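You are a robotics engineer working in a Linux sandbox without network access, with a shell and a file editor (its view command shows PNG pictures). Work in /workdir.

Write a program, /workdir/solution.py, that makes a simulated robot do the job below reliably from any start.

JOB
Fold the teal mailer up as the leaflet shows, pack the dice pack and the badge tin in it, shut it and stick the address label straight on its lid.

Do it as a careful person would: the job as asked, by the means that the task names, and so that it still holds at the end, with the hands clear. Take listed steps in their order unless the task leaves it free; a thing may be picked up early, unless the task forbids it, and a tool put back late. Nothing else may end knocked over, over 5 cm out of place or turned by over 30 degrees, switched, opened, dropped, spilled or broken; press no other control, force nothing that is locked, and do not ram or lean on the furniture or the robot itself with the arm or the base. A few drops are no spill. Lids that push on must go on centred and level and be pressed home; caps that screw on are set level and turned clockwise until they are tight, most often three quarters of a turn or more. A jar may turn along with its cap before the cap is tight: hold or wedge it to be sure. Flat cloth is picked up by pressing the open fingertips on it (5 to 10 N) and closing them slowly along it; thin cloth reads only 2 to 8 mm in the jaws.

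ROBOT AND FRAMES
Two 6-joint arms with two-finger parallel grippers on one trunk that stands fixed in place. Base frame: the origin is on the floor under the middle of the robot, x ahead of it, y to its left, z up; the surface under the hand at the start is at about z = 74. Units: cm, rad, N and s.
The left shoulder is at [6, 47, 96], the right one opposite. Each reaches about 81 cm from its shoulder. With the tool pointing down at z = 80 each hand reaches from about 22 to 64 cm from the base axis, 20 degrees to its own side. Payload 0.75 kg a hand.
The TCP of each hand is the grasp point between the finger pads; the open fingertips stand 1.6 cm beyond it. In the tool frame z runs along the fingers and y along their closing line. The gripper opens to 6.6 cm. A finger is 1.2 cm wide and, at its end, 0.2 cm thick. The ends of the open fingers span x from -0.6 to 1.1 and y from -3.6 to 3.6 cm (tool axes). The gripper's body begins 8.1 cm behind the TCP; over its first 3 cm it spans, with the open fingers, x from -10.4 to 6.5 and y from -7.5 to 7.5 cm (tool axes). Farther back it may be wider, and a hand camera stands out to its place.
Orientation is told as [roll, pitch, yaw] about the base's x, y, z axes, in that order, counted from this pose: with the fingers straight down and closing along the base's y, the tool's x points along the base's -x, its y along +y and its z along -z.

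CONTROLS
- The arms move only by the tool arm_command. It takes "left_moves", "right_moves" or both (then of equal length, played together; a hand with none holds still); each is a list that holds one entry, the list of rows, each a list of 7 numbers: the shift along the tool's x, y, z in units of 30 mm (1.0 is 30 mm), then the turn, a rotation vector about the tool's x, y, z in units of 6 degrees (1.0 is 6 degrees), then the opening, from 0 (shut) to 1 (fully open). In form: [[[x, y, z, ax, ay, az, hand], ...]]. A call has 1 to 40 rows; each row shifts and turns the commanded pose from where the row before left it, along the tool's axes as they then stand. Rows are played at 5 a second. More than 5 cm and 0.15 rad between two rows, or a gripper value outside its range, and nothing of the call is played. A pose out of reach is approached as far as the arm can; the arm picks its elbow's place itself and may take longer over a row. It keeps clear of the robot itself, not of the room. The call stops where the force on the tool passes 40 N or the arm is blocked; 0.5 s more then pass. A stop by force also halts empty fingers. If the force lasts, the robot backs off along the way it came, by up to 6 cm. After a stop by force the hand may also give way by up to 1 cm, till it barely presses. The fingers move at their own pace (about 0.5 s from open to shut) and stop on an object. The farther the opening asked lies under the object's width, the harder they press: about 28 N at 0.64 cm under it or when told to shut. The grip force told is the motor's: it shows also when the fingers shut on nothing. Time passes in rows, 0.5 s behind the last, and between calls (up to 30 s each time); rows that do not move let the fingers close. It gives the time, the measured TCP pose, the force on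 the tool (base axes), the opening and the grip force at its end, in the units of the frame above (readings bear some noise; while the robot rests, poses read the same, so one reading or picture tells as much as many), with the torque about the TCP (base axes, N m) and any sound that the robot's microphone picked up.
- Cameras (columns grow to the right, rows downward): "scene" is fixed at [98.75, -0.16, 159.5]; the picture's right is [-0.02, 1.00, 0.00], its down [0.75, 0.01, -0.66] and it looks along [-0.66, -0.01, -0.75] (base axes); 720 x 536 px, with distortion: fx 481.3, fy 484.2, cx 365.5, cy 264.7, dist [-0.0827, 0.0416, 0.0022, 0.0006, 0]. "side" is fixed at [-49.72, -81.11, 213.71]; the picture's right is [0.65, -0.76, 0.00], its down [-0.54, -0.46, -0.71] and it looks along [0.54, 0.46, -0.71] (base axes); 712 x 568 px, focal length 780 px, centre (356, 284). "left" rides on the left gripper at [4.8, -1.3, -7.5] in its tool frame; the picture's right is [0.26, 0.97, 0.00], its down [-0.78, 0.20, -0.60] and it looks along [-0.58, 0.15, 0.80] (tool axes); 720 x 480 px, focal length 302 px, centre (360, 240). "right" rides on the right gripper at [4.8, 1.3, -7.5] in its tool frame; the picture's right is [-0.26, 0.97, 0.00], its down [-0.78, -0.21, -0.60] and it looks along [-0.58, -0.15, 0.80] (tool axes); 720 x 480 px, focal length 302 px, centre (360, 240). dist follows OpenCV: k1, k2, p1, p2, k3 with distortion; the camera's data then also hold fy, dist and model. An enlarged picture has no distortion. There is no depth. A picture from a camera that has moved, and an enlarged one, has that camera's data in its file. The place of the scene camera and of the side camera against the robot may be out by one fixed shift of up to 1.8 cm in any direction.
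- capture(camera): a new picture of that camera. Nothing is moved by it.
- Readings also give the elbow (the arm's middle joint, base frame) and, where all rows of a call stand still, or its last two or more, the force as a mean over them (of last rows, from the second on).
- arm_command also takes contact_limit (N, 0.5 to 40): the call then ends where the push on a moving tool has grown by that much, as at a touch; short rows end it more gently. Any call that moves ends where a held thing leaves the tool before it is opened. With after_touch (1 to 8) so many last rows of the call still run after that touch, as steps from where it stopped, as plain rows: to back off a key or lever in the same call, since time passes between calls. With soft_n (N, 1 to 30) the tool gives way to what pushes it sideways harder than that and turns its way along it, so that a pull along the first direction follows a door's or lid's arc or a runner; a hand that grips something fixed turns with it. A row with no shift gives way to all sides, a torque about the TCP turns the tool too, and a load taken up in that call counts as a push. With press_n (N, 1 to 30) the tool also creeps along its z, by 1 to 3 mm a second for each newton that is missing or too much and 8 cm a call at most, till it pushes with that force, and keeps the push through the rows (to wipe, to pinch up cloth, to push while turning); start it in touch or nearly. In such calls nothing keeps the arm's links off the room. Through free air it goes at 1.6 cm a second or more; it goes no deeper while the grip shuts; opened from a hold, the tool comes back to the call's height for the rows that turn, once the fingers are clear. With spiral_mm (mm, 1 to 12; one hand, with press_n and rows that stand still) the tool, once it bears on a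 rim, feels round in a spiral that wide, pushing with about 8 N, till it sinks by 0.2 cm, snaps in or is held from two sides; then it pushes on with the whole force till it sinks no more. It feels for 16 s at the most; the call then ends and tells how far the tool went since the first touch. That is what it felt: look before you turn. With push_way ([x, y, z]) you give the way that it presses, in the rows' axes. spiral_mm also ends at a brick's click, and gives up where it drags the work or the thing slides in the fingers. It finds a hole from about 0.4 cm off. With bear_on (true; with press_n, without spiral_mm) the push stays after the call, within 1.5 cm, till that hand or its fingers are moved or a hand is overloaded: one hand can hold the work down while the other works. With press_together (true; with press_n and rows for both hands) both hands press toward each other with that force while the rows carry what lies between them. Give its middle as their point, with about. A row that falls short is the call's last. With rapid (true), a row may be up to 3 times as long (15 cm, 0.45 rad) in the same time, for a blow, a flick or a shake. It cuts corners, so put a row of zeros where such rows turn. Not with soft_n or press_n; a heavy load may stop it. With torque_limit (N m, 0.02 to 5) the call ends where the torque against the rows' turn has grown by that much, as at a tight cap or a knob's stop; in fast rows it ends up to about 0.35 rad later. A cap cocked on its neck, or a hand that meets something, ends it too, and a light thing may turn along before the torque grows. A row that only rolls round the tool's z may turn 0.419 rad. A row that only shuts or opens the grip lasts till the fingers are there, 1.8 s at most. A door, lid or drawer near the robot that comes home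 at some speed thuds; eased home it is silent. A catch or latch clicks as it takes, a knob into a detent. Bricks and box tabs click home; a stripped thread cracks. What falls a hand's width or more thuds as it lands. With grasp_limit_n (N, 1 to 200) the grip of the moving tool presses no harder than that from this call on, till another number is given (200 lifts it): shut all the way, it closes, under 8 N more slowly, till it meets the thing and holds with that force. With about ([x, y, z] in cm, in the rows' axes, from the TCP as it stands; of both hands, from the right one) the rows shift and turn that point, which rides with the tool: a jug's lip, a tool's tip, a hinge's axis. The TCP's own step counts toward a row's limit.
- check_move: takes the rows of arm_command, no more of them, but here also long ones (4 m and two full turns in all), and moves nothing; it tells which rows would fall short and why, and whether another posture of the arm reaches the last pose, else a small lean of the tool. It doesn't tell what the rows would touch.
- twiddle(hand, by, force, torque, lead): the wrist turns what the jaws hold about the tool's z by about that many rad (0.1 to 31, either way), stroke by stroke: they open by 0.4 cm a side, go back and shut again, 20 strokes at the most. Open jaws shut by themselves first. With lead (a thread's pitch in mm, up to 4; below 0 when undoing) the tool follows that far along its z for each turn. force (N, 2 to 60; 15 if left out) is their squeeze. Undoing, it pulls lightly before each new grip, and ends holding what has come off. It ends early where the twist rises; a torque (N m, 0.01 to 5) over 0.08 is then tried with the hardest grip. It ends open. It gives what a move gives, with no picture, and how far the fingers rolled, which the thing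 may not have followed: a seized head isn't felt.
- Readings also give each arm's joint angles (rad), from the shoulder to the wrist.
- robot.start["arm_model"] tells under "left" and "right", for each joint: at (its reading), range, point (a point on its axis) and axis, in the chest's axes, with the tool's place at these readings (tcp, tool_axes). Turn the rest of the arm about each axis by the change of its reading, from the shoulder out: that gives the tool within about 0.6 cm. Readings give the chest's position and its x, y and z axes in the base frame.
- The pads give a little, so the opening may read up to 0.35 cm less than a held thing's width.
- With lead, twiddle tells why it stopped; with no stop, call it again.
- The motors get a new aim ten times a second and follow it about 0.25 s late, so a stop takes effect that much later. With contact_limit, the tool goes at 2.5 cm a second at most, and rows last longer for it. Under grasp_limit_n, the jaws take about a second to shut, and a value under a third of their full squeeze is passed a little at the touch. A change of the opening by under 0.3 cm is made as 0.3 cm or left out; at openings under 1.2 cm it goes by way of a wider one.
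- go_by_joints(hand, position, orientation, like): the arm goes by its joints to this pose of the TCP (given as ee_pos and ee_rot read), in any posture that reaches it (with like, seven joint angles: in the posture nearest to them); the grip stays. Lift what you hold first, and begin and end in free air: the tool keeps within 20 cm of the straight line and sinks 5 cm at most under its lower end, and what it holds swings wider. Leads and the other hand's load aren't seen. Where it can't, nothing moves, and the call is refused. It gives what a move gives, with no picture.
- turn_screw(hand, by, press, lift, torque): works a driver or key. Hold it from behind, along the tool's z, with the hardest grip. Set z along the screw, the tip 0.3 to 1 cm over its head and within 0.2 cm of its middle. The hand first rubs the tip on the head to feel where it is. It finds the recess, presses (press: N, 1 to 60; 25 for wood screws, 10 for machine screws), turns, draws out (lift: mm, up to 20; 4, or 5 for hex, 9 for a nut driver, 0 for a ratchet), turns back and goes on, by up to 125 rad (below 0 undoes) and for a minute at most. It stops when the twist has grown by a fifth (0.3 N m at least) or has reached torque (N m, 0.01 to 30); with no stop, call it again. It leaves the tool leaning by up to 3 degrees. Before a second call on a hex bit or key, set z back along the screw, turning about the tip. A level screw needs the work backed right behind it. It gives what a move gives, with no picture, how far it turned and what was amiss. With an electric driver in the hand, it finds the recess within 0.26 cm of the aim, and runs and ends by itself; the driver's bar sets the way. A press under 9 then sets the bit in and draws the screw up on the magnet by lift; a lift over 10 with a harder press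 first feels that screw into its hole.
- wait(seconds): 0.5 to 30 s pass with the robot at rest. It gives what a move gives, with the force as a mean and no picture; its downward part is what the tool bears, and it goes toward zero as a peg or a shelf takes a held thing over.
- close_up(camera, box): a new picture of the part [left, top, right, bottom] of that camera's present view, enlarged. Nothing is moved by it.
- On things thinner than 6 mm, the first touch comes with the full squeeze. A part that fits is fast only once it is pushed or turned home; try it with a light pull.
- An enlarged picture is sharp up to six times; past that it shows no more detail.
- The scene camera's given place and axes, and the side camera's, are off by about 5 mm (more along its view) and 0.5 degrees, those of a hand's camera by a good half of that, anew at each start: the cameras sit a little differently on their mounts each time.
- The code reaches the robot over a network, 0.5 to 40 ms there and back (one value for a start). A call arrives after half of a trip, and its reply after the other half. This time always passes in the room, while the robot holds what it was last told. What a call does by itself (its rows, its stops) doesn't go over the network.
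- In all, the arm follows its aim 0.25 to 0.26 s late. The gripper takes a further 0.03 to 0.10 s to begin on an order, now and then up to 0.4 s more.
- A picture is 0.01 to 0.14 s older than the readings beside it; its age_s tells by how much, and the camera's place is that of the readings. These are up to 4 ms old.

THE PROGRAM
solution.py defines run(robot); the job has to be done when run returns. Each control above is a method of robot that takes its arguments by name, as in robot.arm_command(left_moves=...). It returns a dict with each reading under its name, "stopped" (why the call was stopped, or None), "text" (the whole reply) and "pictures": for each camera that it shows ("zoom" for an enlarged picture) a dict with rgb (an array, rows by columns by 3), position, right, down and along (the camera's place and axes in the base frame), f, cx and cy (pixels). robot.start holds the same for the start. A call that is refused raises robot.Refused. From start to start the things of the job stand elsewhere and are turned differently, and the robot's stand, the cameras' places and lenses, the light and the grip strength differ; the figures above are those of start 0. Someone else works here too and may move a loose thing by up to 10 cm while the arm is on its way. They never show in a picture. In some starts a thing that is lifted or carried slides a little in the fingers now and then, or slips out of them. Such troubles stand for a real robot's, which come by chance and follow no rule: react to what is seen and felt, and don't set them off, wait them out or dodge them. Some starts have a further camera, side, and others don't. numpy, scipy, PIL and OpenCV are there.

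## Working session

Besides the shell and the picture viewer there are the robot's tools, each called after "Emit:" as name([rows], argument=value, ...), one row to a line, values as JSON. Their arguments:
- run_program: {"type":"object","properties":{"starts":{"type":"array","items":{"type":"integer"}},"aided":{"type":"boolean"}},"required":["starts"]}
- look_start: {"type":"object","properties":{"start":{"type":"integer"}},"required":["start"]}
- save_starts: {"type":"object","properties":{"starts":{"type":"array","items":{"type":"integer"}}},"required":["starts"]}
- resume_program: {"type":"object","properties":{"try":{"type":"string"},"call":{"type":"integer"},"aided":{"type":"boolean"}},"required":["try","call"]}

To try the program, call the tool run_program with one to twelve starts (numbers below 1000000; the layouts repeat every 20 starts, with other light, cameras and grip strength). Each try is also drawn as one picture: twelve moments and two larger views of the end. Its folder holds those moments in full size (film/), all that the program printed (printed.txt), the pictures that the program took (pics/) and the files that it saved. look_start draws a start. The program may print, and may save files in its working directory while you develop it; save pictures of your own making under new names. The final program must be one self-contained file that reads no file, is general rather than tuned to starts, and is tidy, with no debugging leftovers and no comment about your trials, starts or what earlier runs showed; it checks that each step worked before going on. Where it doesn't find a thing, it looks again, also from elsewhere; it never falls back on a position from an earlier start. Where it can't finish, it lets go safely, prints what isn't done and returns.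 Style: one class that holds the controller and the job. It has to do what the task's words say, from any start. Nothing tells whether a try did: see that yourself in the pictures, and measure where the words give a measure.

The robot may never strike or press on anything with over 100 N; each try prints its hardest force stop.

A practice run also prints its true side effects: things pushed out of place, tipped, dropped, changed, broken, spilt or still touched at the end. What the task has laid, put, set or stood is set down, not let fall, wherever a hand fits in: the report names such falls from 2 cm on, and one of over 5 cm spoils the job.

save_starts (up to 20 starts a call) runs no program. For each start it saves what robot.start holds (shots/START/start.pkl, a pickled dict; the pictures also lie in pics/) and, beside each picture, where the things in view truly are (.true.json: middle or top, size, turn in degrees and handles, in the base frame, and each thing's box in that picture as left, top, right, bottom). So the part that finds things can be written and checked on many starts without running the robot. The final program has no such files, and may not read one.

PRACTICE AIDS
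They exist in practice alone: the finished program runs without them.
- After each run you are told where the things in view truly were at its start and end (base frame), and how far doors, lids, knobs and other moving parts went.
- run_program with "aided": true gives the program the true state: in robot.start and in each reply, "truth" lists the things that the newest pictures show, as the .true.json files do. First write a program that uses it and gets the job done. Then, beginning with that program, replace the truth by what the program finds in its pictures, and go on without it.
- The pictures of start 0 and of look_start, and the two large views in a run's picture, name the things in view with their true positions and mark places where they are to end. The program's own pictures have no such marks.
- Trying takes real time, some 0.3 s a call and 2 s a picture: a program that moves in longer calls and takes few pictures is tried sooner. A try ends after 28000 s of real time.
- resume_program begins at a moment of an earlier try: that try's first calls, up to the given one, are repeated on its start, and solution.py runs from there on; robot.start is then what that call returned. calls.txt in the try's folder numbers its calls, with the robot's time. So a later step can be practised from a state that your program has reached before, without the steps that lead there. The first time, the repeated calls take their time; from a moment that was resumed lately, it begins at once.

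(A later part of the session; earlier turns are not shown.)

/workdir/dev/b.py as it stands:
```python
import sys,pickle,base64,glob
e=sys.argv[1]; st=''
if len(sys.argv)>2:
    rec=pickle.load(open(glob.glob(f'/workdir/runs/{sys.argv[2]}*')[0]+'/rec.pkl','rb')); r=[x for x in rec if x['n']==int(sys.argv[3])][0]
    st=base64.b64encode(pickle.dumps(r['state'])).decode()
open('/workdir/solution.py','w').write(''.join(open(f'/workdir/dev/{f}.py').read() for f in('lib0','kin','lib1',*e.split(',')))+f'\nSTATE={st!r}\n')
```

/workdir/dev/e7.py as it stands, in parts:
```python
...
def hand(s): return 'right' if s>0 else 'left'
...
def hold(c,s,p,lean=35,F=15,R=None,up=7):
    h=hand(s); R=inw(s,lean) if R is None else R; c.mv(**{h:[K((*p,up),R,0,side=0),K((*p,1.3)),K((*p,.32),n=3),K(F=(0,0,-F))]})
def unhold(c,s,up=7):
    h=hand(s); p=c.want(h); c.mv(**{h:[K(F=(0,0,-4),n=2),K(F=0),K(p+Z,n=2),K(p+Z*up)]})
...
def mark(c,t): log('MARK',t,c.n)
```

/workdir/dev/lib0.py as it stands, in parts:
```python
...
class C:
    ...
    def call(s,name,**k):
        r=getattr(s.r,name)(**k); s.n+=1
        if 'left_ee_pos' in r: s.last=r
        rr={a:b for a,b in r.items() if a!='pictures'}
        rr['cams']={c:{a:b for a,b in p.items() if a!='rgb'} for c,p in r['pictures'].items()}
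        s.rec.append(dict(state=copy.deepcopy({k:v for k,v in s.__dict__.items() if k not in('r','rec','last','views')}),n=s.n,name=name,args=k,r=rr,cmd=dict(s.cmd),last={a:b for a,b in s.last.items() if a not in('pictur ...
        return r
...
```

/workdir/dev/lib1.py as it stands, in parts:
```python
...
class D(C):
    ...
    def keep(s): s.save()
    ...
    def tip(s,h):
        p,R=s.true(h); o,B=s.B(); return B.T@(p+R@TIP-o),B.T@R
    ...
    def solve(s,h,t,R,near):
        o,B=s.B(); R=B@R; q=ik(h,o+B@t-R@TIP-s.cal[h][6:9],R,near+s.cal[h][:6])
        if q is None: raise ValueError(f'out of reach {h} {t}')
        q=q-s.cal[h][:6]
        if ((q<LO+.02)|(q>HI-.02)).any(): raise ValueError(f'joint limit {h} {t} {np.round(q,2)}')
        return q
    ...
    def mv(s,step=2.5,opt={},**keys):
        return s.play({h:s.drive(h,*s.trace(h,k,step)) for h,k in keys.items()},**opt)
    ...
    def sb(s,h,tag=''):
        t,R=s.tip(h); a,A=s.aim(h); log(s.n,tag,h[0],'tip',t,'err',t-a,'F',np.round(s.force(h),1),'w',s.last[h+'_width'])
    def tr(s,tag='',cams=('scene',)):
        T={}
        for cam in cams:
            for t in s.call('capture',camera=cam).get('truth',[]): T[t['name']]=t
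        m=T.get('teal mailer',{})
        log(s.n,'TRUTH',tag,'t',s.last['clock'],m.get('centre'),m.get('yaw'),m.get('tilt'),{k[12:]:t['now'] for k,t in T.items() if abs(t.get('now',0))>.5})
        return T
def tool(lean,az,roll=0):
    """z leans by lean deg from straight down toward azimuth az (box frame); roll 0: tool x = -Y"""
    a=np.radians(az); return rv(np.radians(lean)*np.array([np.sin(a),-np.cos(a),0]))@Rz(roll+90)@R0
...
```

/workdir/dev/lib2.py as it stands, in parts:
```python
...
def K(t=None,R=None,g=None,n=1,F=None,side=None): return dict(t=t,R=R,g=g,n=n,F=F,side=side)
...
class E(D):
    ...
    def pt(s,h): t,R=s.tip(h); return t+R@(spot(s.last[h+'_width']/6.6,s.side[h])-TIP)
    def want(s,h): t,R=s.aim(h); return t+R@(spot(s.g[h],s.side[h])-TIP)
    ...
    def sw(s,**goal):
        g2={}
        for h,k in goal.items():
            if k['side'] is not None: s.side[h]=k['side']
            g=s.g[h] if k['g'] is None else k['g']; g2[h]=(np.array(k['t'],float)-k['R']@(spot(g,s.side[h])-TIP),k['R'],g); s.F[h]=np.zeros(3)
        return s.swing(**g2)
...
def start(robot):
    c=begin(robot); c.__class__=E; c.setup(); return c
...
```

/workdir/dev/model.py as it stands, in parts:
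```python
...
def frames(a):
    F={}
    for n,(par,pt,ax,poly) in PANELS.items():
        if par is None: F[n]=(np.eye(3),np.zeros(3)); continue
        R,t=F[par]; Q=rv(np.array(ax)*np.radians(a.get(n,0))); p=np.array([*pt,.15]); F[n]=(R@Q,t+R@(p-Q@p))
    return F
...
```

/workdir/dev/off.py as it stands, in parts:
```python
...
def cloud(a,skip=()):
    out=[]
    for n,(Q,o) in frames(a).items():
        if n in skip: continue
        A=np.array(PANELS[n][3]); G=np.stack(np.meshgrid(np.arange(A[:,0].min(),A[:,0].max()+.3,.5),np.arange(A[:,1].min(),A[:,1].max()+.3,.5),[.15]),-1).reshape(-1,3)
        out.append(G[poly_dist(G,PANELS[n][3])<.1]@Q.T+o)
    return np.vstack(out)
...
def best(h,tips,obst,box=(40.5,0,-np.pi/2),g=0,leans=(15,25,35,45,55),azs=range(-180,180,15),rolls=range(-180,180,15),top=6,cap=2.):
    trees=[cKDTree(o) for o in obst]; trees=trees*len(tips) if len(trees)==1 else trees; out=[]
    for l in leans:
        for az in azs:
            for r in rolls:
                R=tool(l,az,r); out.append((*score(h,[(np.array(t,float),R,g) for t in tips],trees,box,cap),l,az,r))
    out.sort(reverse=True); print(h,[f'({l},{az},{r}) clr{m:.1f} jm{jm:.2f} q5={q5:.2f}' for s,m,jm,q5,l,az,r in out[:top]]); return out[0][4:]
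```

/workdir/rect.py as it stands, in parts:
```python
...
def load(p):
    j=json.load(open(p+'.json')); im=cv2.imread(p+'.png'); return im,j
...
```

```bash
cd /workdir; dev/l
```

```text
/workdir/runs/030_start14
73 TRUTH pried t 142.7 [40.8 0.3 74.1] -91.0 0 lfe=17.3 rfe=1.2 bw=72.0
75 under l tip [-12.58 -8.57 0.37] err [-0.17 -0.07 -0.08] F [-1.5 -1.1 3.5] w 2.62
77 pinch l tip [-11.38 -8.55 2.36] err [0.08 0.05 0.02] F [-2.9 -1.9 3.2] w 0.17
78 TRUTH pinch t 155.8 [40.8 0.3 74.1] -91.0 0 lfe=40.5 rfe=1.2 bw=72.0 l=0.7
79 25 l tip [-11.63 -7.52 3.21] err [0.07 -0.02 -0.01] F [-1.7 -1.1 1.4] w 0.17
81 TRUTH 25 t 157.5 [40.8 0.3 74.1] -91.0 0 lfe=34.5 fw=24.4 rfe=1.2 bw=72.0
82 45 l tip [-11.78 -6.51 3.62] err [0.05 -0.05 0.0] F [-1.3 -0.8 1.5] w 0.17
84 TRUTH 45 t 159.3 [40.8 0.3 74.1] -91.0 0 lfe=30.4 fw=43.9 rfe=1.2 bw=72.0
88 TRUTH released t 162.8 [40.8 0.3 74.1] -91.0 0 fw=19.2 lfe=19.3 rfe=1.1 bw=72.0
MARK front set 88
93  l tip [6.26 -9.25 3.94] err [0.26 -1.58 -0.51] F [3.3 3.7 -4.6] w 0.0
95 TRUTH ploughed t 179.9 [41.1 0.4 74.5] -91.0 2 row=2.4 rwt=0.9 fw=52.2 rfe=1.1 bw=71.9 lfe=19.3 l=0.7
96 90 l tip [6.49 -6.39 5.2] err [0.49 -0.99 0.2] F [1.7 2.4 -5.1] w 0.0
[18.0 -6.0 5.0 3.0 -2.0 -1.0]
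97 TRUTH 90 t 181.0 [41.0 0.3 74.5] -91.0 2 row=2.1 rwt=0.9 fw=83.4 bw=71.9 lfe=19.3 l=0.7
98 110 l tip [6.75 -5.27 4.78] err [0.75 -1.58 0.08] F [3.1 4.0 -7.5] w 0.0
[28.0 -5.0 6.0 6.0 1.0 -4.0]
99 TRUTH 110 t 182.0 [41.0 0.4 74.1] -91.0 0 rwt=0.9 fw=95.8 bw=71.9 l=0.7 lfe=19.3
100 130 l tip [7.22 -4.24 4.07] err [1.22 -2.05 0.24] F [5.5 6.2 -10.4] w 0.0
[37.0 -4.0 -2.0 14.0 8.0 -9.0]
101 TRUTH 130 t 183.0 [41.1 0.3 74.4] -91.0 2 row=1.5 rwt=0.9 fw=110.7 bw=71.9 l=0.7 lfe=19.4 low=-5.9
102 150 l tip [7.72 -3.59 2.93] err [1.72 -2.52 0.43] F [8.8 8.9 -18.6] w 0.0
[48.0 -6.0 -4.0 7.0 5.0 4.0]
103 TRUTH 150 t 184.0 [41.1 0.3 74.3] -91.0 1 row=1.0 rwt=1.8 rfe=-0.8 fw=127.4 bw=71.9 l=0.7 lfe=7.6 low=-4.4
105 TRUTH over t 189.6 [41.1 0.3 74.3] -91.0 1 row=1.0 rwt=1.7 rfe=-0.9 fw=129.6 bw=71.9 l=0.7 lfe=6.6 low=-4.2
110 TRUTH front t 202.8 [41.3 0.5 74.2] -91.0 0 fw=74.6 rfe=-0.9 rwt=1.2 l=0.7 bw=71.8 lfe=14.2
MARK front done 110
```

```bash
cd /workdir
cat > dev/e12.py <<'E'
def track(c,h,n=3,tol=.3,gain=1.2):
    for i in range(n):
        e=c.want(h)-c.pt(h)
        if np.linalg.norm(e)<tol: break
        c.mv(**{h:[K(F=c.F[h]+gain*e*[1,1,2],n=2)]})
def front_over(c):
    h='left'; X=6; R=tool(30,45,30); c.busy=['front','fearL','fearR']
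    P=lambda a,r=4.9:np.array([X,-5.4-r*np.cos(np.radians(a)),r*np.sin(np.radians(a))]); N=lambda a:np.array([0,np.sin(np.radians(a)),np.cos(np.radians(a))])
    unhold(c,1,3); c.mv(right=[K((8,-3,3))]); hold(c,1,(12,1),F=16,up=4,R=tool(40,200,100))
    c.sw(left=K((-8,-13,9),tool(15,60,30),0,side=0))
    c.mv(left=[K(P(0,7.5)+Z*6,R),K(P(0,7.2)+Z*.7),K(P(8,5.3))]+[K(P(a),F=N(a)*np.interp(a,[15,45],[.5,2.2])) for a in range(15,96,8)]); c.sb(h); c.tr('ploughed')
    for a in(115,135,150):
        c.mv(left=[K(P(b),F=N(b)*2.5) for b in(a-13,a-6,a)]); c.sb(h,a); c.tr(a)
    c.call('wait',seconds=5); c.tr('over')
    c.mv(left=[K(P(a),F=0) for a in range(143,70,-12)]+[K(P(60,7)),K(P(60,7)+[-8,0,3])]); c.tr('front',sync=True); mark(c,'front done')
def ear(c,s,end,top=150):
    h=hand(s); name=('fear' if end<0 else 'bear')+'LR'[s>0]; wall='front' if end<0 else 'back'; c.busy=[name]
    def at(e,off=.5,r=3.6):
        Q,o=frames({**c.ang,name:e})[name]; return o+Q@[s*(9+r),end*8.3,-off],Q[:,2]
    R=tool(40,0 if s<0 else 180,ROLL*s)
    c.mv(**{h:[K(at(0,2,7)[0]+Z*2,R,0,side=0),K(at(0,1.8)[0])]+[K(at(e)[0],F=at(e)[1]*np.interp(e,[0,25],[0,.8])) for e in np.linspace(0,top,13)]}); c.sb(h,name); c.tr(name,('scene',h))
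    c.call('wait',seconds=4)
    c.mv(**{h:[K(at(e)[0],F=0) for e in np.linspace(top,75,5)[1:]]+[K(at(75,6)[0]+Z*2)]}); c.ang[name]=88
ROLL=-90
def run(robot):
    c=start(robot)
    try:
        c.ang={'back':72,'wingL':18}; front_over(c); c.ang['front']=85
        c.sw(left=K((-17,-9,7),tool(40,0,-ROLL),0))
        ear(c,-1,-1); c.mv(left=[K((-18,3,5))]); ear(c,-1,1); unhold(c,1,3); c.mv(right=[K((19,0,5))]); hold(c,-1,(-15,0),F=16,up=4,R=tool(40,0,-ROLL))
        c.sw(right=K((19,-6,7),tool(40,180,ROLL),0))
        ear(c,1,-1); c.mv(right=[K((18,3,5))]); ear(c,1,1); unhold(c,-1); c.tr('ears',('scene','left','right'),sync=True); mark(c,'ears')
    finally: c.keep()
E
python3 dev/b.py lib2,model,e7,e12 030 88; python3 dev/dry.py 2>&1 | tail -12 | cut -c1-250; sed -i 's/^ROLL=.*/ROLL=90/' dev/e12.py;  python3 dev/b.py lib2,model,e7,e12 030 88; python3 dev/dry.py 2>&1 | tail -12 | cut -c1-250
```

```text
93 c.mv(left=[K(P(0,7.5)+Z*6,R),K(P(0,7.2)+Z*.7),K(P( | 21 l.cam/platform=0.5@8
104 c.mv(**{h:[K(at(0,2,7)[0]+Z*2,R,0,side=0),K(at(0,1 | 18 l.rail/wingL=-0.1@16
106 c.mv(**{h:[K(at(e)[0],F=0) for e in np.linspace(to | 7 l.rail/wingL=-0.0@0
116 c.mv(**{h:[K(at(0,2,7)[0]+Z*2,R,0,side=0),K(at(0,1 | 18 r.cam/wingR=0.4@4 r.rail/wingR=-0.1@16
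118 c.mv(**{h:[K(at(e)[0],F=0) for e in np.linspace(to | 7 r.rail/wingR=-0.1@0
93 c.mv(left=[K(P(0,7.5)+Z*6,R),K(P(0,7.2)+Z*.7),K(P( | 21 l.cam/platform=0.5@8
99 c.sw(left=K((-17,-9,7),tool(40,0,-ROLL),0)) | 29  lsing=0.00
104 c.mv(**{h:[K(at(0,2,7)[0]+Z*2,R,0,side=0),K(at(0,1 | 18 l.rail/wingL=-0.1@14
106 c.mv(**{h:[K(at(e)[0],F=0) for e in np.linspace(to | 7 l.rail/wingL=-0.1@0
115 c.mv(**{h:[K(at(0,2,7)[0]+Z*2,R,0,side=0),K(at(0,1 | 18 r.rail/wingR=-0.1@16
117 c.mv(**{h:[K(at(e)[0],F=0) for e in np.linspace(to | 7 r.rail/wingR=-0.1@0
```

```bash
cd /workdir; cat > /tmp/o3.py <<'E'
exec(open('/workdir/dev/off.py').read())
for bw in(74,86):
  a={'back':bw,'wingL':18,'front':85}
  for name,end in(('fearL',-1),('bearL',1)):
    if end>0: a['fearL']=88
    def at(e,off=.5,r=3.6):
        Q,o=frames({**a,name:e})[name]; return o+Q@[-(9+r),end*8.3,-off]
    es=(0,50,100,150)
    print(bw,name,end=' '); best('left',[at(e) for e in es],[cloud({**a,name:e}) for e in es],box=(41.5,0,-np.pi/2),leans=(35,45,55,62),azs=range(-30,46,15),top=5)
E
time python3 /tmp/o3.py
```

```text
74 fearL left ['(62,0,-75) clr1.8 jm0.48 q5=0.87', '(55,-15,-180) clr1.8 jm0.40 q5=0.92', '(55,-15,165) clr1.7 jm0.45 q5=0.92', '(55,-15,-75) clr1.7 jm0.45 q5=0.92', '(55,-15,-165) clr1.8 jm0.13 q5=0.92']
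74 bearL left ['(62,15,-75) clr1.7 jm0.41 q5=0.73', '(55,15,-165) clr1.7 jm0.48 q5=0.59', '(55,30,15) clr1.7 jm0.53 q5=0.46', '(55,15,-150) clr1.4 jm0.47 q5=0.59', '(62,15,-60) clr1.2 jm0.44 q5=0.73']
86 fearL left ['(62,0,-75) clr1.8 jm0.48 q5=0.87', '(55,-15,-180) clr1.8 jm0.40 q5=0.92', '(55,0,15) clr1.7 jm0.52 q5=0.74', '(55,0,-75) clr1.7 jm0.53 q5=0.74', '(55,0,30) clr1.4 jm0.52 q5=0.74']
86 bearL left ['(62,15,165) clr1.1 jm0.45 q5=0.74', '(62,15,-15) clr1.0 jm0.45 q5=0.73', '(55,15,-180) clr1.1 jm0.49 q5=0.60', '(62,15,-180) clr0.9 jm0.45 q5=0.74', '(62,15,-165) clr0.8 jm0.45 q5=0.74']
real	0m8.116s
user	0m8.248s
sys	0m0.044s
```

```bash
cd /workdir; python3 - <<'E'
s=open('dev/e12.py').read()
s=s.replace("R=tool(40,0 if s<0 else 180,ROLL*s)","R=side(s,*((55,0,15) if end<0 else (57,18,0)))").replace("ROLL=90\n","def side(s,lean,az,roll): return tool(lean,az,roll) if s<0 else tool(lean,180-az,-roll)\n")
s=s.replace("c.sw(left=K((-17,-9,7),tool(40,0,-ROLL),0))","c.mv(left=[K((-14,-12,7),tool(25,60,30))]); c.sw(left=K((-17,-9,7),side(-1,55,0,15),0))").replace("R=tool(40,0,-ROLL))","R=side(-1,45,-10,0))").replace("tool(40,180,ROLL)","side(1,55,0,15)")
open('dev/e12.py','w').write(s)
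E
python3 dev/b.py lib2,model,e7,e12 030 88; python3 dev/dry.py 2>&1 | tail -12 | cut -c1-250
```

```text
93 c.mv(left=[K(P(0,7.5)+Z*6,R),K(P(0,7.2)+Z*.7),K(P( | 21 l.cam/platform=0.5@8
100 c.mv(left=[K((-14,-12,7),tool(25,60,30))]); c.sw(l | 25  lsing=0.01
105 c.mv(**{h:[K(at(0,2,7)[0]+Z*2,R,0,side=0),K(at(0,1 | 20 l.big/wingL=0.5@19
116 c.mv(**{h:[K(at(0,2,7)[0]+Z*2,R,0,side=0),K(at(0,1 | 20 r.big/wingR=0.5@19
```

```bash
cd /workdir; sed -i 's/q=ik(h,o+B@t-R@TIP-s.cal\[h\]\[6:9\],R,near+s.cal\[h\]\[:6\])/q=ik(h,o+B@t-R@TIP-s.cal[h][6:9],R)/' dev/lib1.py; sed -i 's/(57,18,0)/(57,22,5)/' dev/e12.py; python3 dev/b.py lib2,model,e7,e12 030 88; python3 dev/dry.py 2>&1 | tail -12 | cut -c1-250
```

```text
93 c.mv(left=[K(P(0,7.5)+Z*6,R),K(P(0,7.2)+Z*.7),K(P( | 21 l.cam/platform=0.5@8
```

Emit:
resume_program(try="runs/030_start14", call=88, aided=true)

```text
start 14: the program crashed; ended at 244 s after 35 calls; force stops 1, the hardest at 40 N; side effects: mailer left side is still touched; mailer left roll is still touched; parcel label feed is still touched; picture: runs/031_start14/film.png
truly, at the start (base frame, cm): teal mailer middle [32.6, 1.7, 74.1], turned -103.0 degrees; dice pack middle [39.8, 39.2, 74.9], turned -36.0 degrees; teal mailer inside top [33.0, 1.7, 74.3], turned -103.0 degrees; badge tin middle [49.3, 39.2, 74.8], turned -11.0 degrees; address label middle [34.6, -36.4, 81.5], turned -88.0 degrees; teal mailer right back ear middle [38.1, -11.1, 74.1], turned to 0.0 degrees (shut 90.0, open 0.0); teal mailer right outer wall middle [29.9, -10.3, 74.1], turned to -0.0 degrees (shut 90.0, open 0.0); teal mailer right wall top middle [29.2, -13.5, 74.1], turned to 0.0 degrees (shut 90.0, open 0.0); teal mailer right inner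 wall middle [28.5, -16.6, 74.1], turned to 0.0 degrees (shut 90.0, open 0.0); teal mailer back wall middle [40.7, -0.1, 74.1], turned to -0.0 degrees (shut 90.0, open 0.0); teal mailer right front ear middle [22.1, -7.6, 74.1], turned to -0.0 degrees (shut 90.0, open 0.0); teal mailer right lid wing middle [46.5, -12.0, 74.1], turned to 0.0 degrees (shut 90.0, open 0.0); teal mailer left inner wall middle [36.6, 20.1, 74.1], turned to 0.0 degrees (shut 90.0, open 0.0); teal mailer left wall top middle [35.9, 17.0, 74.1], turned to 0.0 degrees (shut 90.0, open 0.0); teal mailer lid middle [48.7, -1.8, 74.1], turned to -0.0 degrees (shut 90.0, open 0.0); teal mailer front wall middle [24.4, 3.5, 74.1], turned to 0.0 degrees (shut 90.0, open 0.0)
truly, at the end (base frame, cm): teal mailer middle [41.3, 0.4, 74.2], turned -91.0 degrees; dice pack middle [39.8, 39.2, 74.9], turned -36.0 degrees; teal mailer inside top [41.7, 0.4, 74.3], turned -91.0 degrees; badge tin middle [49.3, 39.2, 74.8], turned -11.0 degrees; address label middle [34.6, -36.5, 81.5], turned -88.0 degrees; teal mailer left wall top middle [41.7, 16.0, 74.1], turned to 0.3 degrees (shut 90.0, open 0.0); teal mailer left inner wall middle [41.8, 19.2, 74.2], turned to 1.2 degrees (shut 90.0, open 0.0); teal mailer left outer wall middle [41.6, 12.7, 74.1], turned to -0.0 degrees (shut 90.0, open 0.0); teal mailer left back ear middle [46.2, 9.8, 77.7], turned to 77.6 degrees (shut 90.0, open 0.0); teal mailer left front ear middle [37.4, 9.8, 77.6], turned to 83.0 degrees (shut 90.0, open 0.0); teal mailer right inner wall middle [40.9, -18.4, 74.2], turned to 0.1 degrees (shut 90.0, open 0.0); teal mailer right front ear middle [34.7, -10.8, 76.8], turned to -0.6 degrees (shut 90.0, open 0.0); teal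 mailer right wall top middle [40.9, -15.2, 74.2], turned to 1.2 degrees (shut 90.0, open 0.0); teal mailer right outer wall middle [41.0, -11.9, 74.2], turned to 0.0 degrees (shut 90.0, open 0.0); teal mailer left lid wing middle [51.6, 10.4, 84.4], turned to 17.8 degrees (shut 90.0, open 0.0); teal mailer right back ear middle [47.8, -11.1, 76.6], turned to -0.1 degrees (shut 90.0, open 0.0)
truly, parts that move: teal mailer right back ear turns from 90 (shut) to 0 (open) degrees: 0 at the start, -0.1 to 0 on the way, -0.1 at the end; teal mailer right outer wall turns from 90 (shut) to 0 (open) degrees: -0 at the start, -0.1 to 1.4 on the way, 0 at the end; teal mailer right wall top turns from 90 (shut) to 0 (open) degrees: 0 at the start, -0.2 to 2 on the way, 1.2 at the end; teal mailer right inner wall turns from 90 (shut) to 0 (open) degrees: 0 at the start, 0 to 0.1 on the way, 0.1 at the end; teal mailer back wall turns from 90 (shut) to 0 (open) degrees: -0 at the start, -0 to 72 on the way, 61.9 at the end; teal mailer right front ear turns from 90 (shut) to 0 (open) degrees: -0 at the start, -12 to 1.2 on the way, -0.6 at the end; teal mailer right lid wing turns from 90 (shut) to 0 (open) degrees: 0 at the start, 0 to 0.3 on the way, 0.3 at the end; teal mailer left inner wall turns from 90 (shut) to 0 (open) degrees: 0 at the start, 0 to 1.3 on the way, 1.2 at the end
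Traceback (most recent call last):
  File "solution.py", line 393, in run
    ear(c,1,-1); c.mv(right=[K((18,3,5))]); ear(c,1,1); unhold(c,-1); c.tr('ears',('scene','left','right'),sync=True); mark(c,'ears')
    ~~~^^^^^^^^
  File "solution.py", line 382, in ear
    c.mv(**{h:[K(at(0,2,7)[0]+Z*2,R,0,side=0),K(at(0,1.8)[0])]+[K(at(e)[0],F=at(e)[1]*np.interp(e,[0,25],[0,.8])) for e in np.linspace(0,top,13)]}); c.sb(h,name); c.tr(name,('scene',h))
    ~~~~^^^^^^^^^^^^^^^^^^^^^^^^^^^^^^^^^^^^^^^^^^^^^^^^^^^^^^^^^^^^^^^^^^^^^^^^^^^^^^^^^^^^^^^^^^^^^^^^^^^^^^^^^^^^^^^^^^^^^^^^^^^^^^^^^^^^^^^^^^^
  File "solution.py", line 196, in mv
    return s.play({h:s.drive(h,*s.trace(h,k,step)) for h,k in keys.items()},**opt)
           ~~~~~~^^^^^^^^^^^^^^^^^^^^^^^^^^^^^^^^^^^^^^^^^^^^^^^^^^^^^^^^^^^^^^^^^
  File "solution.py", line 299, in _play
    raise Stop(r['stopped'])
<run_path>.Stop: stopped in row 3 (right hand): the force on the tool passed its limit at 40 N (the readings are from after the stop); the commanded pose is now the measured one
```

```bash
cd /workdir; dev/l
```

```text
/workdir/runs/031_start14
93  l tip [5.96 -4.94 5.08] err [-0.04 0.03 0.19] F [5.5 5.5 -13.4] w 0.0
94 TRUTH ploughed t 180.6 [41.1 0.4 74.2] -91.0 0 rwt=0.9 fw=98.6 rfe=1.1 bw=71.9 l=0.7 lfe=19.3 low=-0.7
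95 115 l tip [6.26 -3.86 4.71] err [0.26 -0.53 0.27] F [6.4 7.0 -17.1] w 0.0
96 TRUTH 115 t 181.8 [41.1 0.4 74.4] -91.0 2 row=1.4 rwt=1.3 rfe=0.9 fw=111.7 bw=71.9 l=0.7 lfe=19.2 low=-6.1
97 135 l tip [6.77 -3.26 3.59] err [0.77 -1.33 0.13] F [9.4 9.4 -24.0] w 0.0
98 TRUTH 135 t 183.1 [41.1 0.4 74.3] -91.0 1 row=1.0 rwt=2.0 fw=124.8 bw=71.8 l=0.7 lfe=8.1 low=-4.2
99 150 l tip [6.82 -2.41 2.95] err [0.82 -1.26 0.5] F [6.5 7.2 -16.4] w 0.0
100 TRUTH 150 t 184.2 [41.1 0.4 74.3] -91.0 1 row=0.8 rwt=1.9 rfe=-3.7 fw=138.1 bw=71.8 l=0.7 lfe=0.6 low=-3.5
102 TRUTH over t 189.9 [41.2 0.3 74.1] -91.0 0 rwt=1.9 rfe=-12.0 fw=142.2 bw=71.8 l=0.7 lfe=-13.8
104 TRUTH front t 192.9 [41.2 0.3 74.1] -91.0 0 rwt=1.9 rfe=-0.7 fw=82.2 lfe=-2.4 bw=71.8 l=0.7
MARK front done 104
108 fearL l tip [-6.14 -3.51 3.43] err [0.07 -0.22 0.18] F [-1.0 -1.4 1.0] w 0.0
110 TRUTH fearL t 211.9 [41.2 0.3 74.1] -91.0 0 lfe=143.3 rwt=1.9 rfe=-0.6 fw=70.6 lwt=1.3
114 bearL l tip [-6.42 4.12 3.74] err [-0.21 0.07 0.1] F [0.2 0.1 -0.5] w 0.0
116 TRUTH bearL t 224.3 [41.2 0.3 74.1] -91.0 0 lbe=134.2 rwt=1.9 rfe=-0.6 lfe=83.0 llw=17.8 bw=61.9 lwt=1.2
STOP stopped in row 3 (right hand): the force on the tool passed its limit at 40 N (the readings are from after the stop); the commanded pose is now the measured one
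    c.mv(**{h:[K(at(0,2,7)[0]+Z*2,R,0,side=0),K(at(0,1.8)[0])]+[K(at(e)[0],F=at(e)[1]*np.interp(e,[0,25],[0,.8])) for e in np.linspace(0,top,13)]}); c.sb(h,name); c.tr(name,('scene',h))
    ~~~~^^^^^^^^^^^^^^^^^^^^^^^^^^^^^^^^^^^^^^^^^^^^^^^^^^^^^^^^^^^^^^^^^^^^^^^^^^^^^^^^^^^^^^^^^^^^^^^^^^^^^^^^^^^^^^^^^^^^^^^^^^^^^^^^^^^^^^^^^^^
  File "solution.py", line 196, in mv
    return s.play({h:s.drive(h,*s.trace(h,k,step)) for h,k in keys.items()},**opt)
           ~~~~~~^^^^^^^^^^^^^^^^^^^^^^^^^^^^^^^^^^^^^^^^^^^^^^^^^^^^^^^^^^^^^^^^^
  File "solution.py", line 299, in _play
    raise Stop(r['stopped'])
<run_path>.Stop: stopped in row 3 (right hand): the force on the tool passed its limit at 40 N (the readings are from after the stop); the commanded pose is now the measured one
```

```bash
cd /workdir; ls runs/031*/film runs/031*; python3 - <<'E'
import cv2,glob
f=sorted(glob.glob('/workdir/runs/031*/film.png'))[0]; im=cv2.imread(f); print(im.shape); h=im.shape[0]
cv2.imwrite('/workdir/v/a.png',im[int(h*.55):])
E
```

```text
runs/031_start14:
calls.txt
film
film.png
log.txt
pics
printed.txt
rec.pkl
solution.py

runs/031_start14/film:
00_130s.png
01_150s.png
02_159s.png
03_181s.png
04_181s.png
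05_183s.png
06_184s.png
07_193s.png
08_203s.png
09_224s.png
10_224s.png
11_244s.png
(1000, 1280, 3)
```

View /workdir/v/a.png

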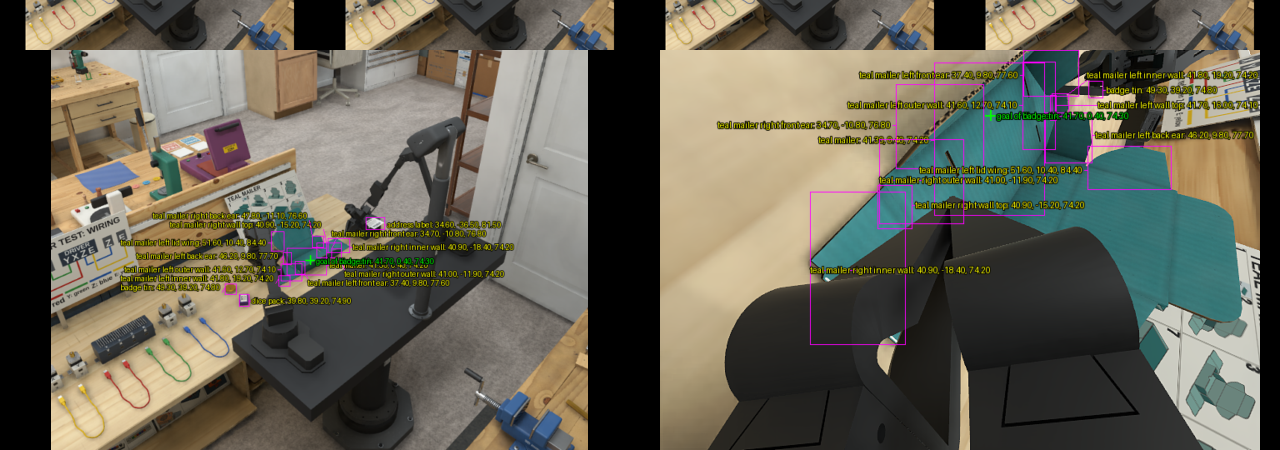

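```bash
cd /workdir; cat > /tmp/o2.py <<'E'
exec(open('/workdir/dev/off.py').read())
import glob
rec=pickle.load(open(glob.glob('/workdir/runs/031*')[0]+'/rec.pkl','rb'))
for r in rec[-3:]:
    print(r['n'],[l for l in r['r']['text'].split('\n') if l.startswith(('right_e','right_f','right_j','stop','sound','the mic'))])
c=E.__new__(E); c.__dict__.update(r['state']); c.last=r['last']
t,R=c.tip('right'); print(t,np.round(R,2))
E
python3 /tmp/o2.py; dev/m 031 1 900 film/11
```

```text
121 ['right_ee_pos: [42.45, -19.86, 81.49]', 'right_ee_rot: [0.188, -0.728, 1.531]', 'right_ft_force: [9.5, 3.3, -7.5]', 'right_finger_force: 23.0', 'right_joint angles: [0.339, 0.578, 0.0, 1.803, 0.976, 0.955, -1.936]', 'right_elbow: [26.21, -39.91, 117.91]']
122 ['right_ee_pos: [37.91, -20.25, 83.86]', 'right_ee_rot: [1.002, 0.157, -0.232]', 'right_ft_force: [15.1, 9.4, 1.3]', 'right_finger_force: 23.5', 'right_joint angles: [0.325, 0.412, 0.0, 2.25, 1.682, 0.871, -0.813]', 'right_elbow: [22.61, -41.39, 121.09]']
123 ['right_ee_pos: [37.75, -19.63, 83.38]', 'right_ee_rot: [1.003, 0.18, -0.264]', 'right_ft_force: [-0.5, 1.9, -2.2]', 'right_finger_force: 23.8', 'right_joint angles: [0.347, 0.426, 0.0, 2.258, 1.742, 0.859, -0.819]', 'right_elbow: [22.69, -40.91, 120.9]', 'stops so far: 1, the hardest at 40 N', 'stopped in row 3 (right hand): the force on the tool passed its limit at 40 N (the readings are from after the stop); the commanded pose is now the measured one']
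[17.62115503 -5.13160335  7.9089108 ] [[-0.13 -0.54 -0.83]
 [-0.98  0.18  0.04]
 [ 0.13  0.82 -0.55]]
```

View /workdir/v/a.png

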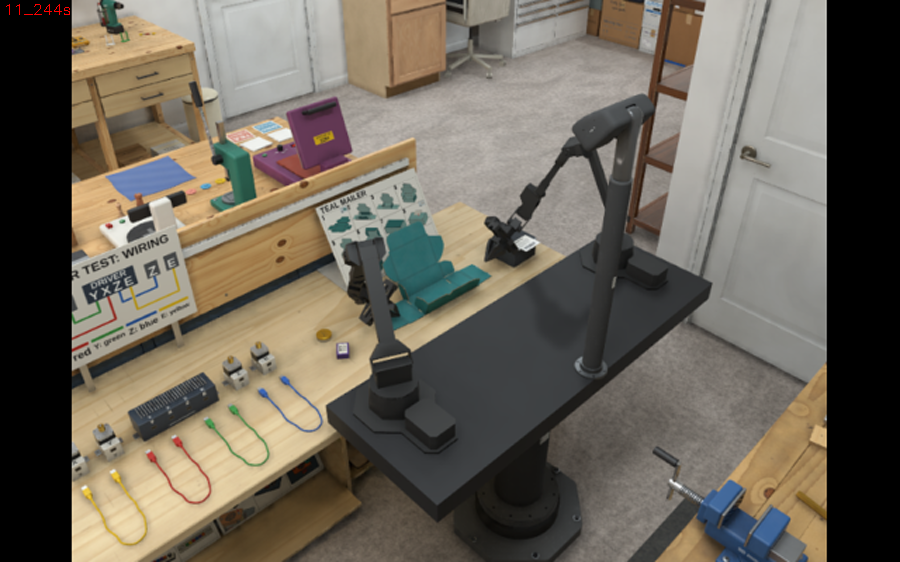

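```bash
cd /workdir; ls; ls dev; ls runs | tail -5; cat dev/lib2.py
```

```text
cal.pkl
dev
fit0.py
fit1.py
fit2.py
geo.py
pics
rect.py
runs
shots
solution.py
start0
t.py
v
b.py
dry.py
e1.py
e10.py
e11.py
e12.py
e2.py
e3.py
e4.py
e5.py
e6.py
e7.py
e8.py
e9.py
geom.py
kin.py
l
lib0.py
lib1.py
lib2.py
m
model.py
off.py
027_start14
028_start14
029_start14
030_start14
031_start14
KP=np.array([43,265,227,10,37,10.])
def K(t=None,R=None,g=None,n=1,F=None,side=None): return dict(t=t,R=R,g=g,n=n,F=F,side=side)
def spot(g,side): return TIP+[0,side*(g*3.3+.1),0]
class E(D):
    def setup(s):
        if not hasattr(s,'F'): s.F={h:np.zeros(3) for h in H}; s.side={h:0 for h in H}
    def drive(s,h,qs,gs,Fs=None,ats=None):
        out=[]
        for i,(q,g) in enumerate(zip(qs,gs)):
            s.dir[h]=np.clip(s.dir[h]+(q-s.q[h])/.002,-1,1); s.q[h]=q; G=grav(h,q); tau=np.zeros(6)
            if Fs is not None:
                P,R,a,p=chain(h,q+s.cal[h][:6]); tau=np.cross(a,(P+R@ats[i]-p)/100)@(s.B()[1]@Fs[i])
            sag=G*[0,.0028,.0016,.013,0,0]; dead=np.abs(G)*[0,.00145,.0017,0,0,0]+[.0023,.0025,.001,.0033,.0033,.002]
            out.append((*fk(h,q-sag+dead*s.dir[h]+tau/KP),g))
        return out
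    def pt(s,h): t,R=s.tip(h); return t+R@(spot(s.last[h+'_width']/6.6,s.side[h])-TIP)
    def want(s,h): t,R=s.aim(h); return t+R@(spot(s.g[h],s.side[h])-TIP)
    def trace(s,h,keys,step=2.5):
        c0,R0_=s.aim(h); g0=s.g[h]; q=s.q[h]; F0=s.F[h]; qs=[];gs=[];Fs=[];ats=[]
        for k in keys:
            if k['side'] is not None: s.side[h]=k['side']
            sd=s.side[h]; t0=c0+R0_@(spot(g0,sd)-TIP)
            t=t0 if k['t'] is None else np.array(k['t'],float); R=R0_ if k['R'] is None else k['R']; g=g0 if k['g'] is None else k['g']; F=F0 if k['F'] is None else np.array(k['F'],float)*np.ones(3)
            w=lg(R0_.T@R); n=int(max(1,np.ceil(np.linalg.norm(t-t0)/step),np.ceil(np.linalg.norm(w)/.1),np.ceil(np.linalg.norm((F-F0)*[1,1,.4])/2.5),k['n']))
            for j in range(1,n+1):
                u=j/n; Ru=R0_@rv(w*u); gu=g0+(g-g0)*u; c0=t0+(t-t0)*u-Ru@(spot(gu,sd)-TIP)
                q=s.solve(h,c0,Ru,q); qs.append(q); gs.append(gu); Fs.append(F0+(F-F0)*u); ats.append(spot(gu,sd))
            R0_,g0,F0=R,g,F
        s.F[h]=F0
        return qs,gs,Fs,ats
    def sw(s,**goal):
        g2={}
        for h,k in goal.items():
            if k['side'] is not None: s.side[h]=k['side']
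            g=s.g[h] if k['g'] is None else k['g']; g2[h]=(np.array(k['t'],float)-k['R']@(spot(g,s.side[h])-TIP),k['R'],g); s.F[h]=np.zeros(3)
        return s.swing(**g2)
    def sb(s,h,tag=''):
        t=s.pt(h); log(s.n,tag,h[0],'tip',t,'err',t-s.want(h),'F',np.round(-s.force(h),1),'w',s.last[h+'_width'])
    def tr(s,tag='',cams=('scene',),sync=False):
        T={}
        for cam in cams:
            for t in s.call('capture',camera=cam).get('truth',[]): T[t['name']]=t
        m=T.get('teal mailer',{})
        log(s.n,'TRUTH',tag,'t',s.last['clock'],m.get('centre'),m.get('yaw'),m.get('tilt'),' '.join(f"{''.join(w[0] for w in k[12:].split())}={t['now']}" for k,t in T.items() if abs(t.get('now',0))>.5))
        if m:
            b=np.array([*m['centre'][:2],np.radians(m['yaw'])])
            if not hasattr(s,'gauge'): s.gauge=s.box-b; log('gauge',s.gauge)
            if sync: s.box=b+s.gauge
        return T
def start(robot):
    c=begin(robot); c.__class__=E; c.setup(); return c
def low(R): return -np.sign(R[2,1])
def qe(c,h): return np.round((c.joints(h)-c.q[h])*1000)
class Stop(Exception): pass
def _play(s,paths,**k):
    r=C.play(s,paths,**k)
    if r['stopped']:
        for h in paths: s.cmd[h]=s.pose(h); s.q[h]=s.joints(h); s.F[h]=np.zeros(3)
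        raise Stop(r['stopped'])
    return r
E.play=_play
```

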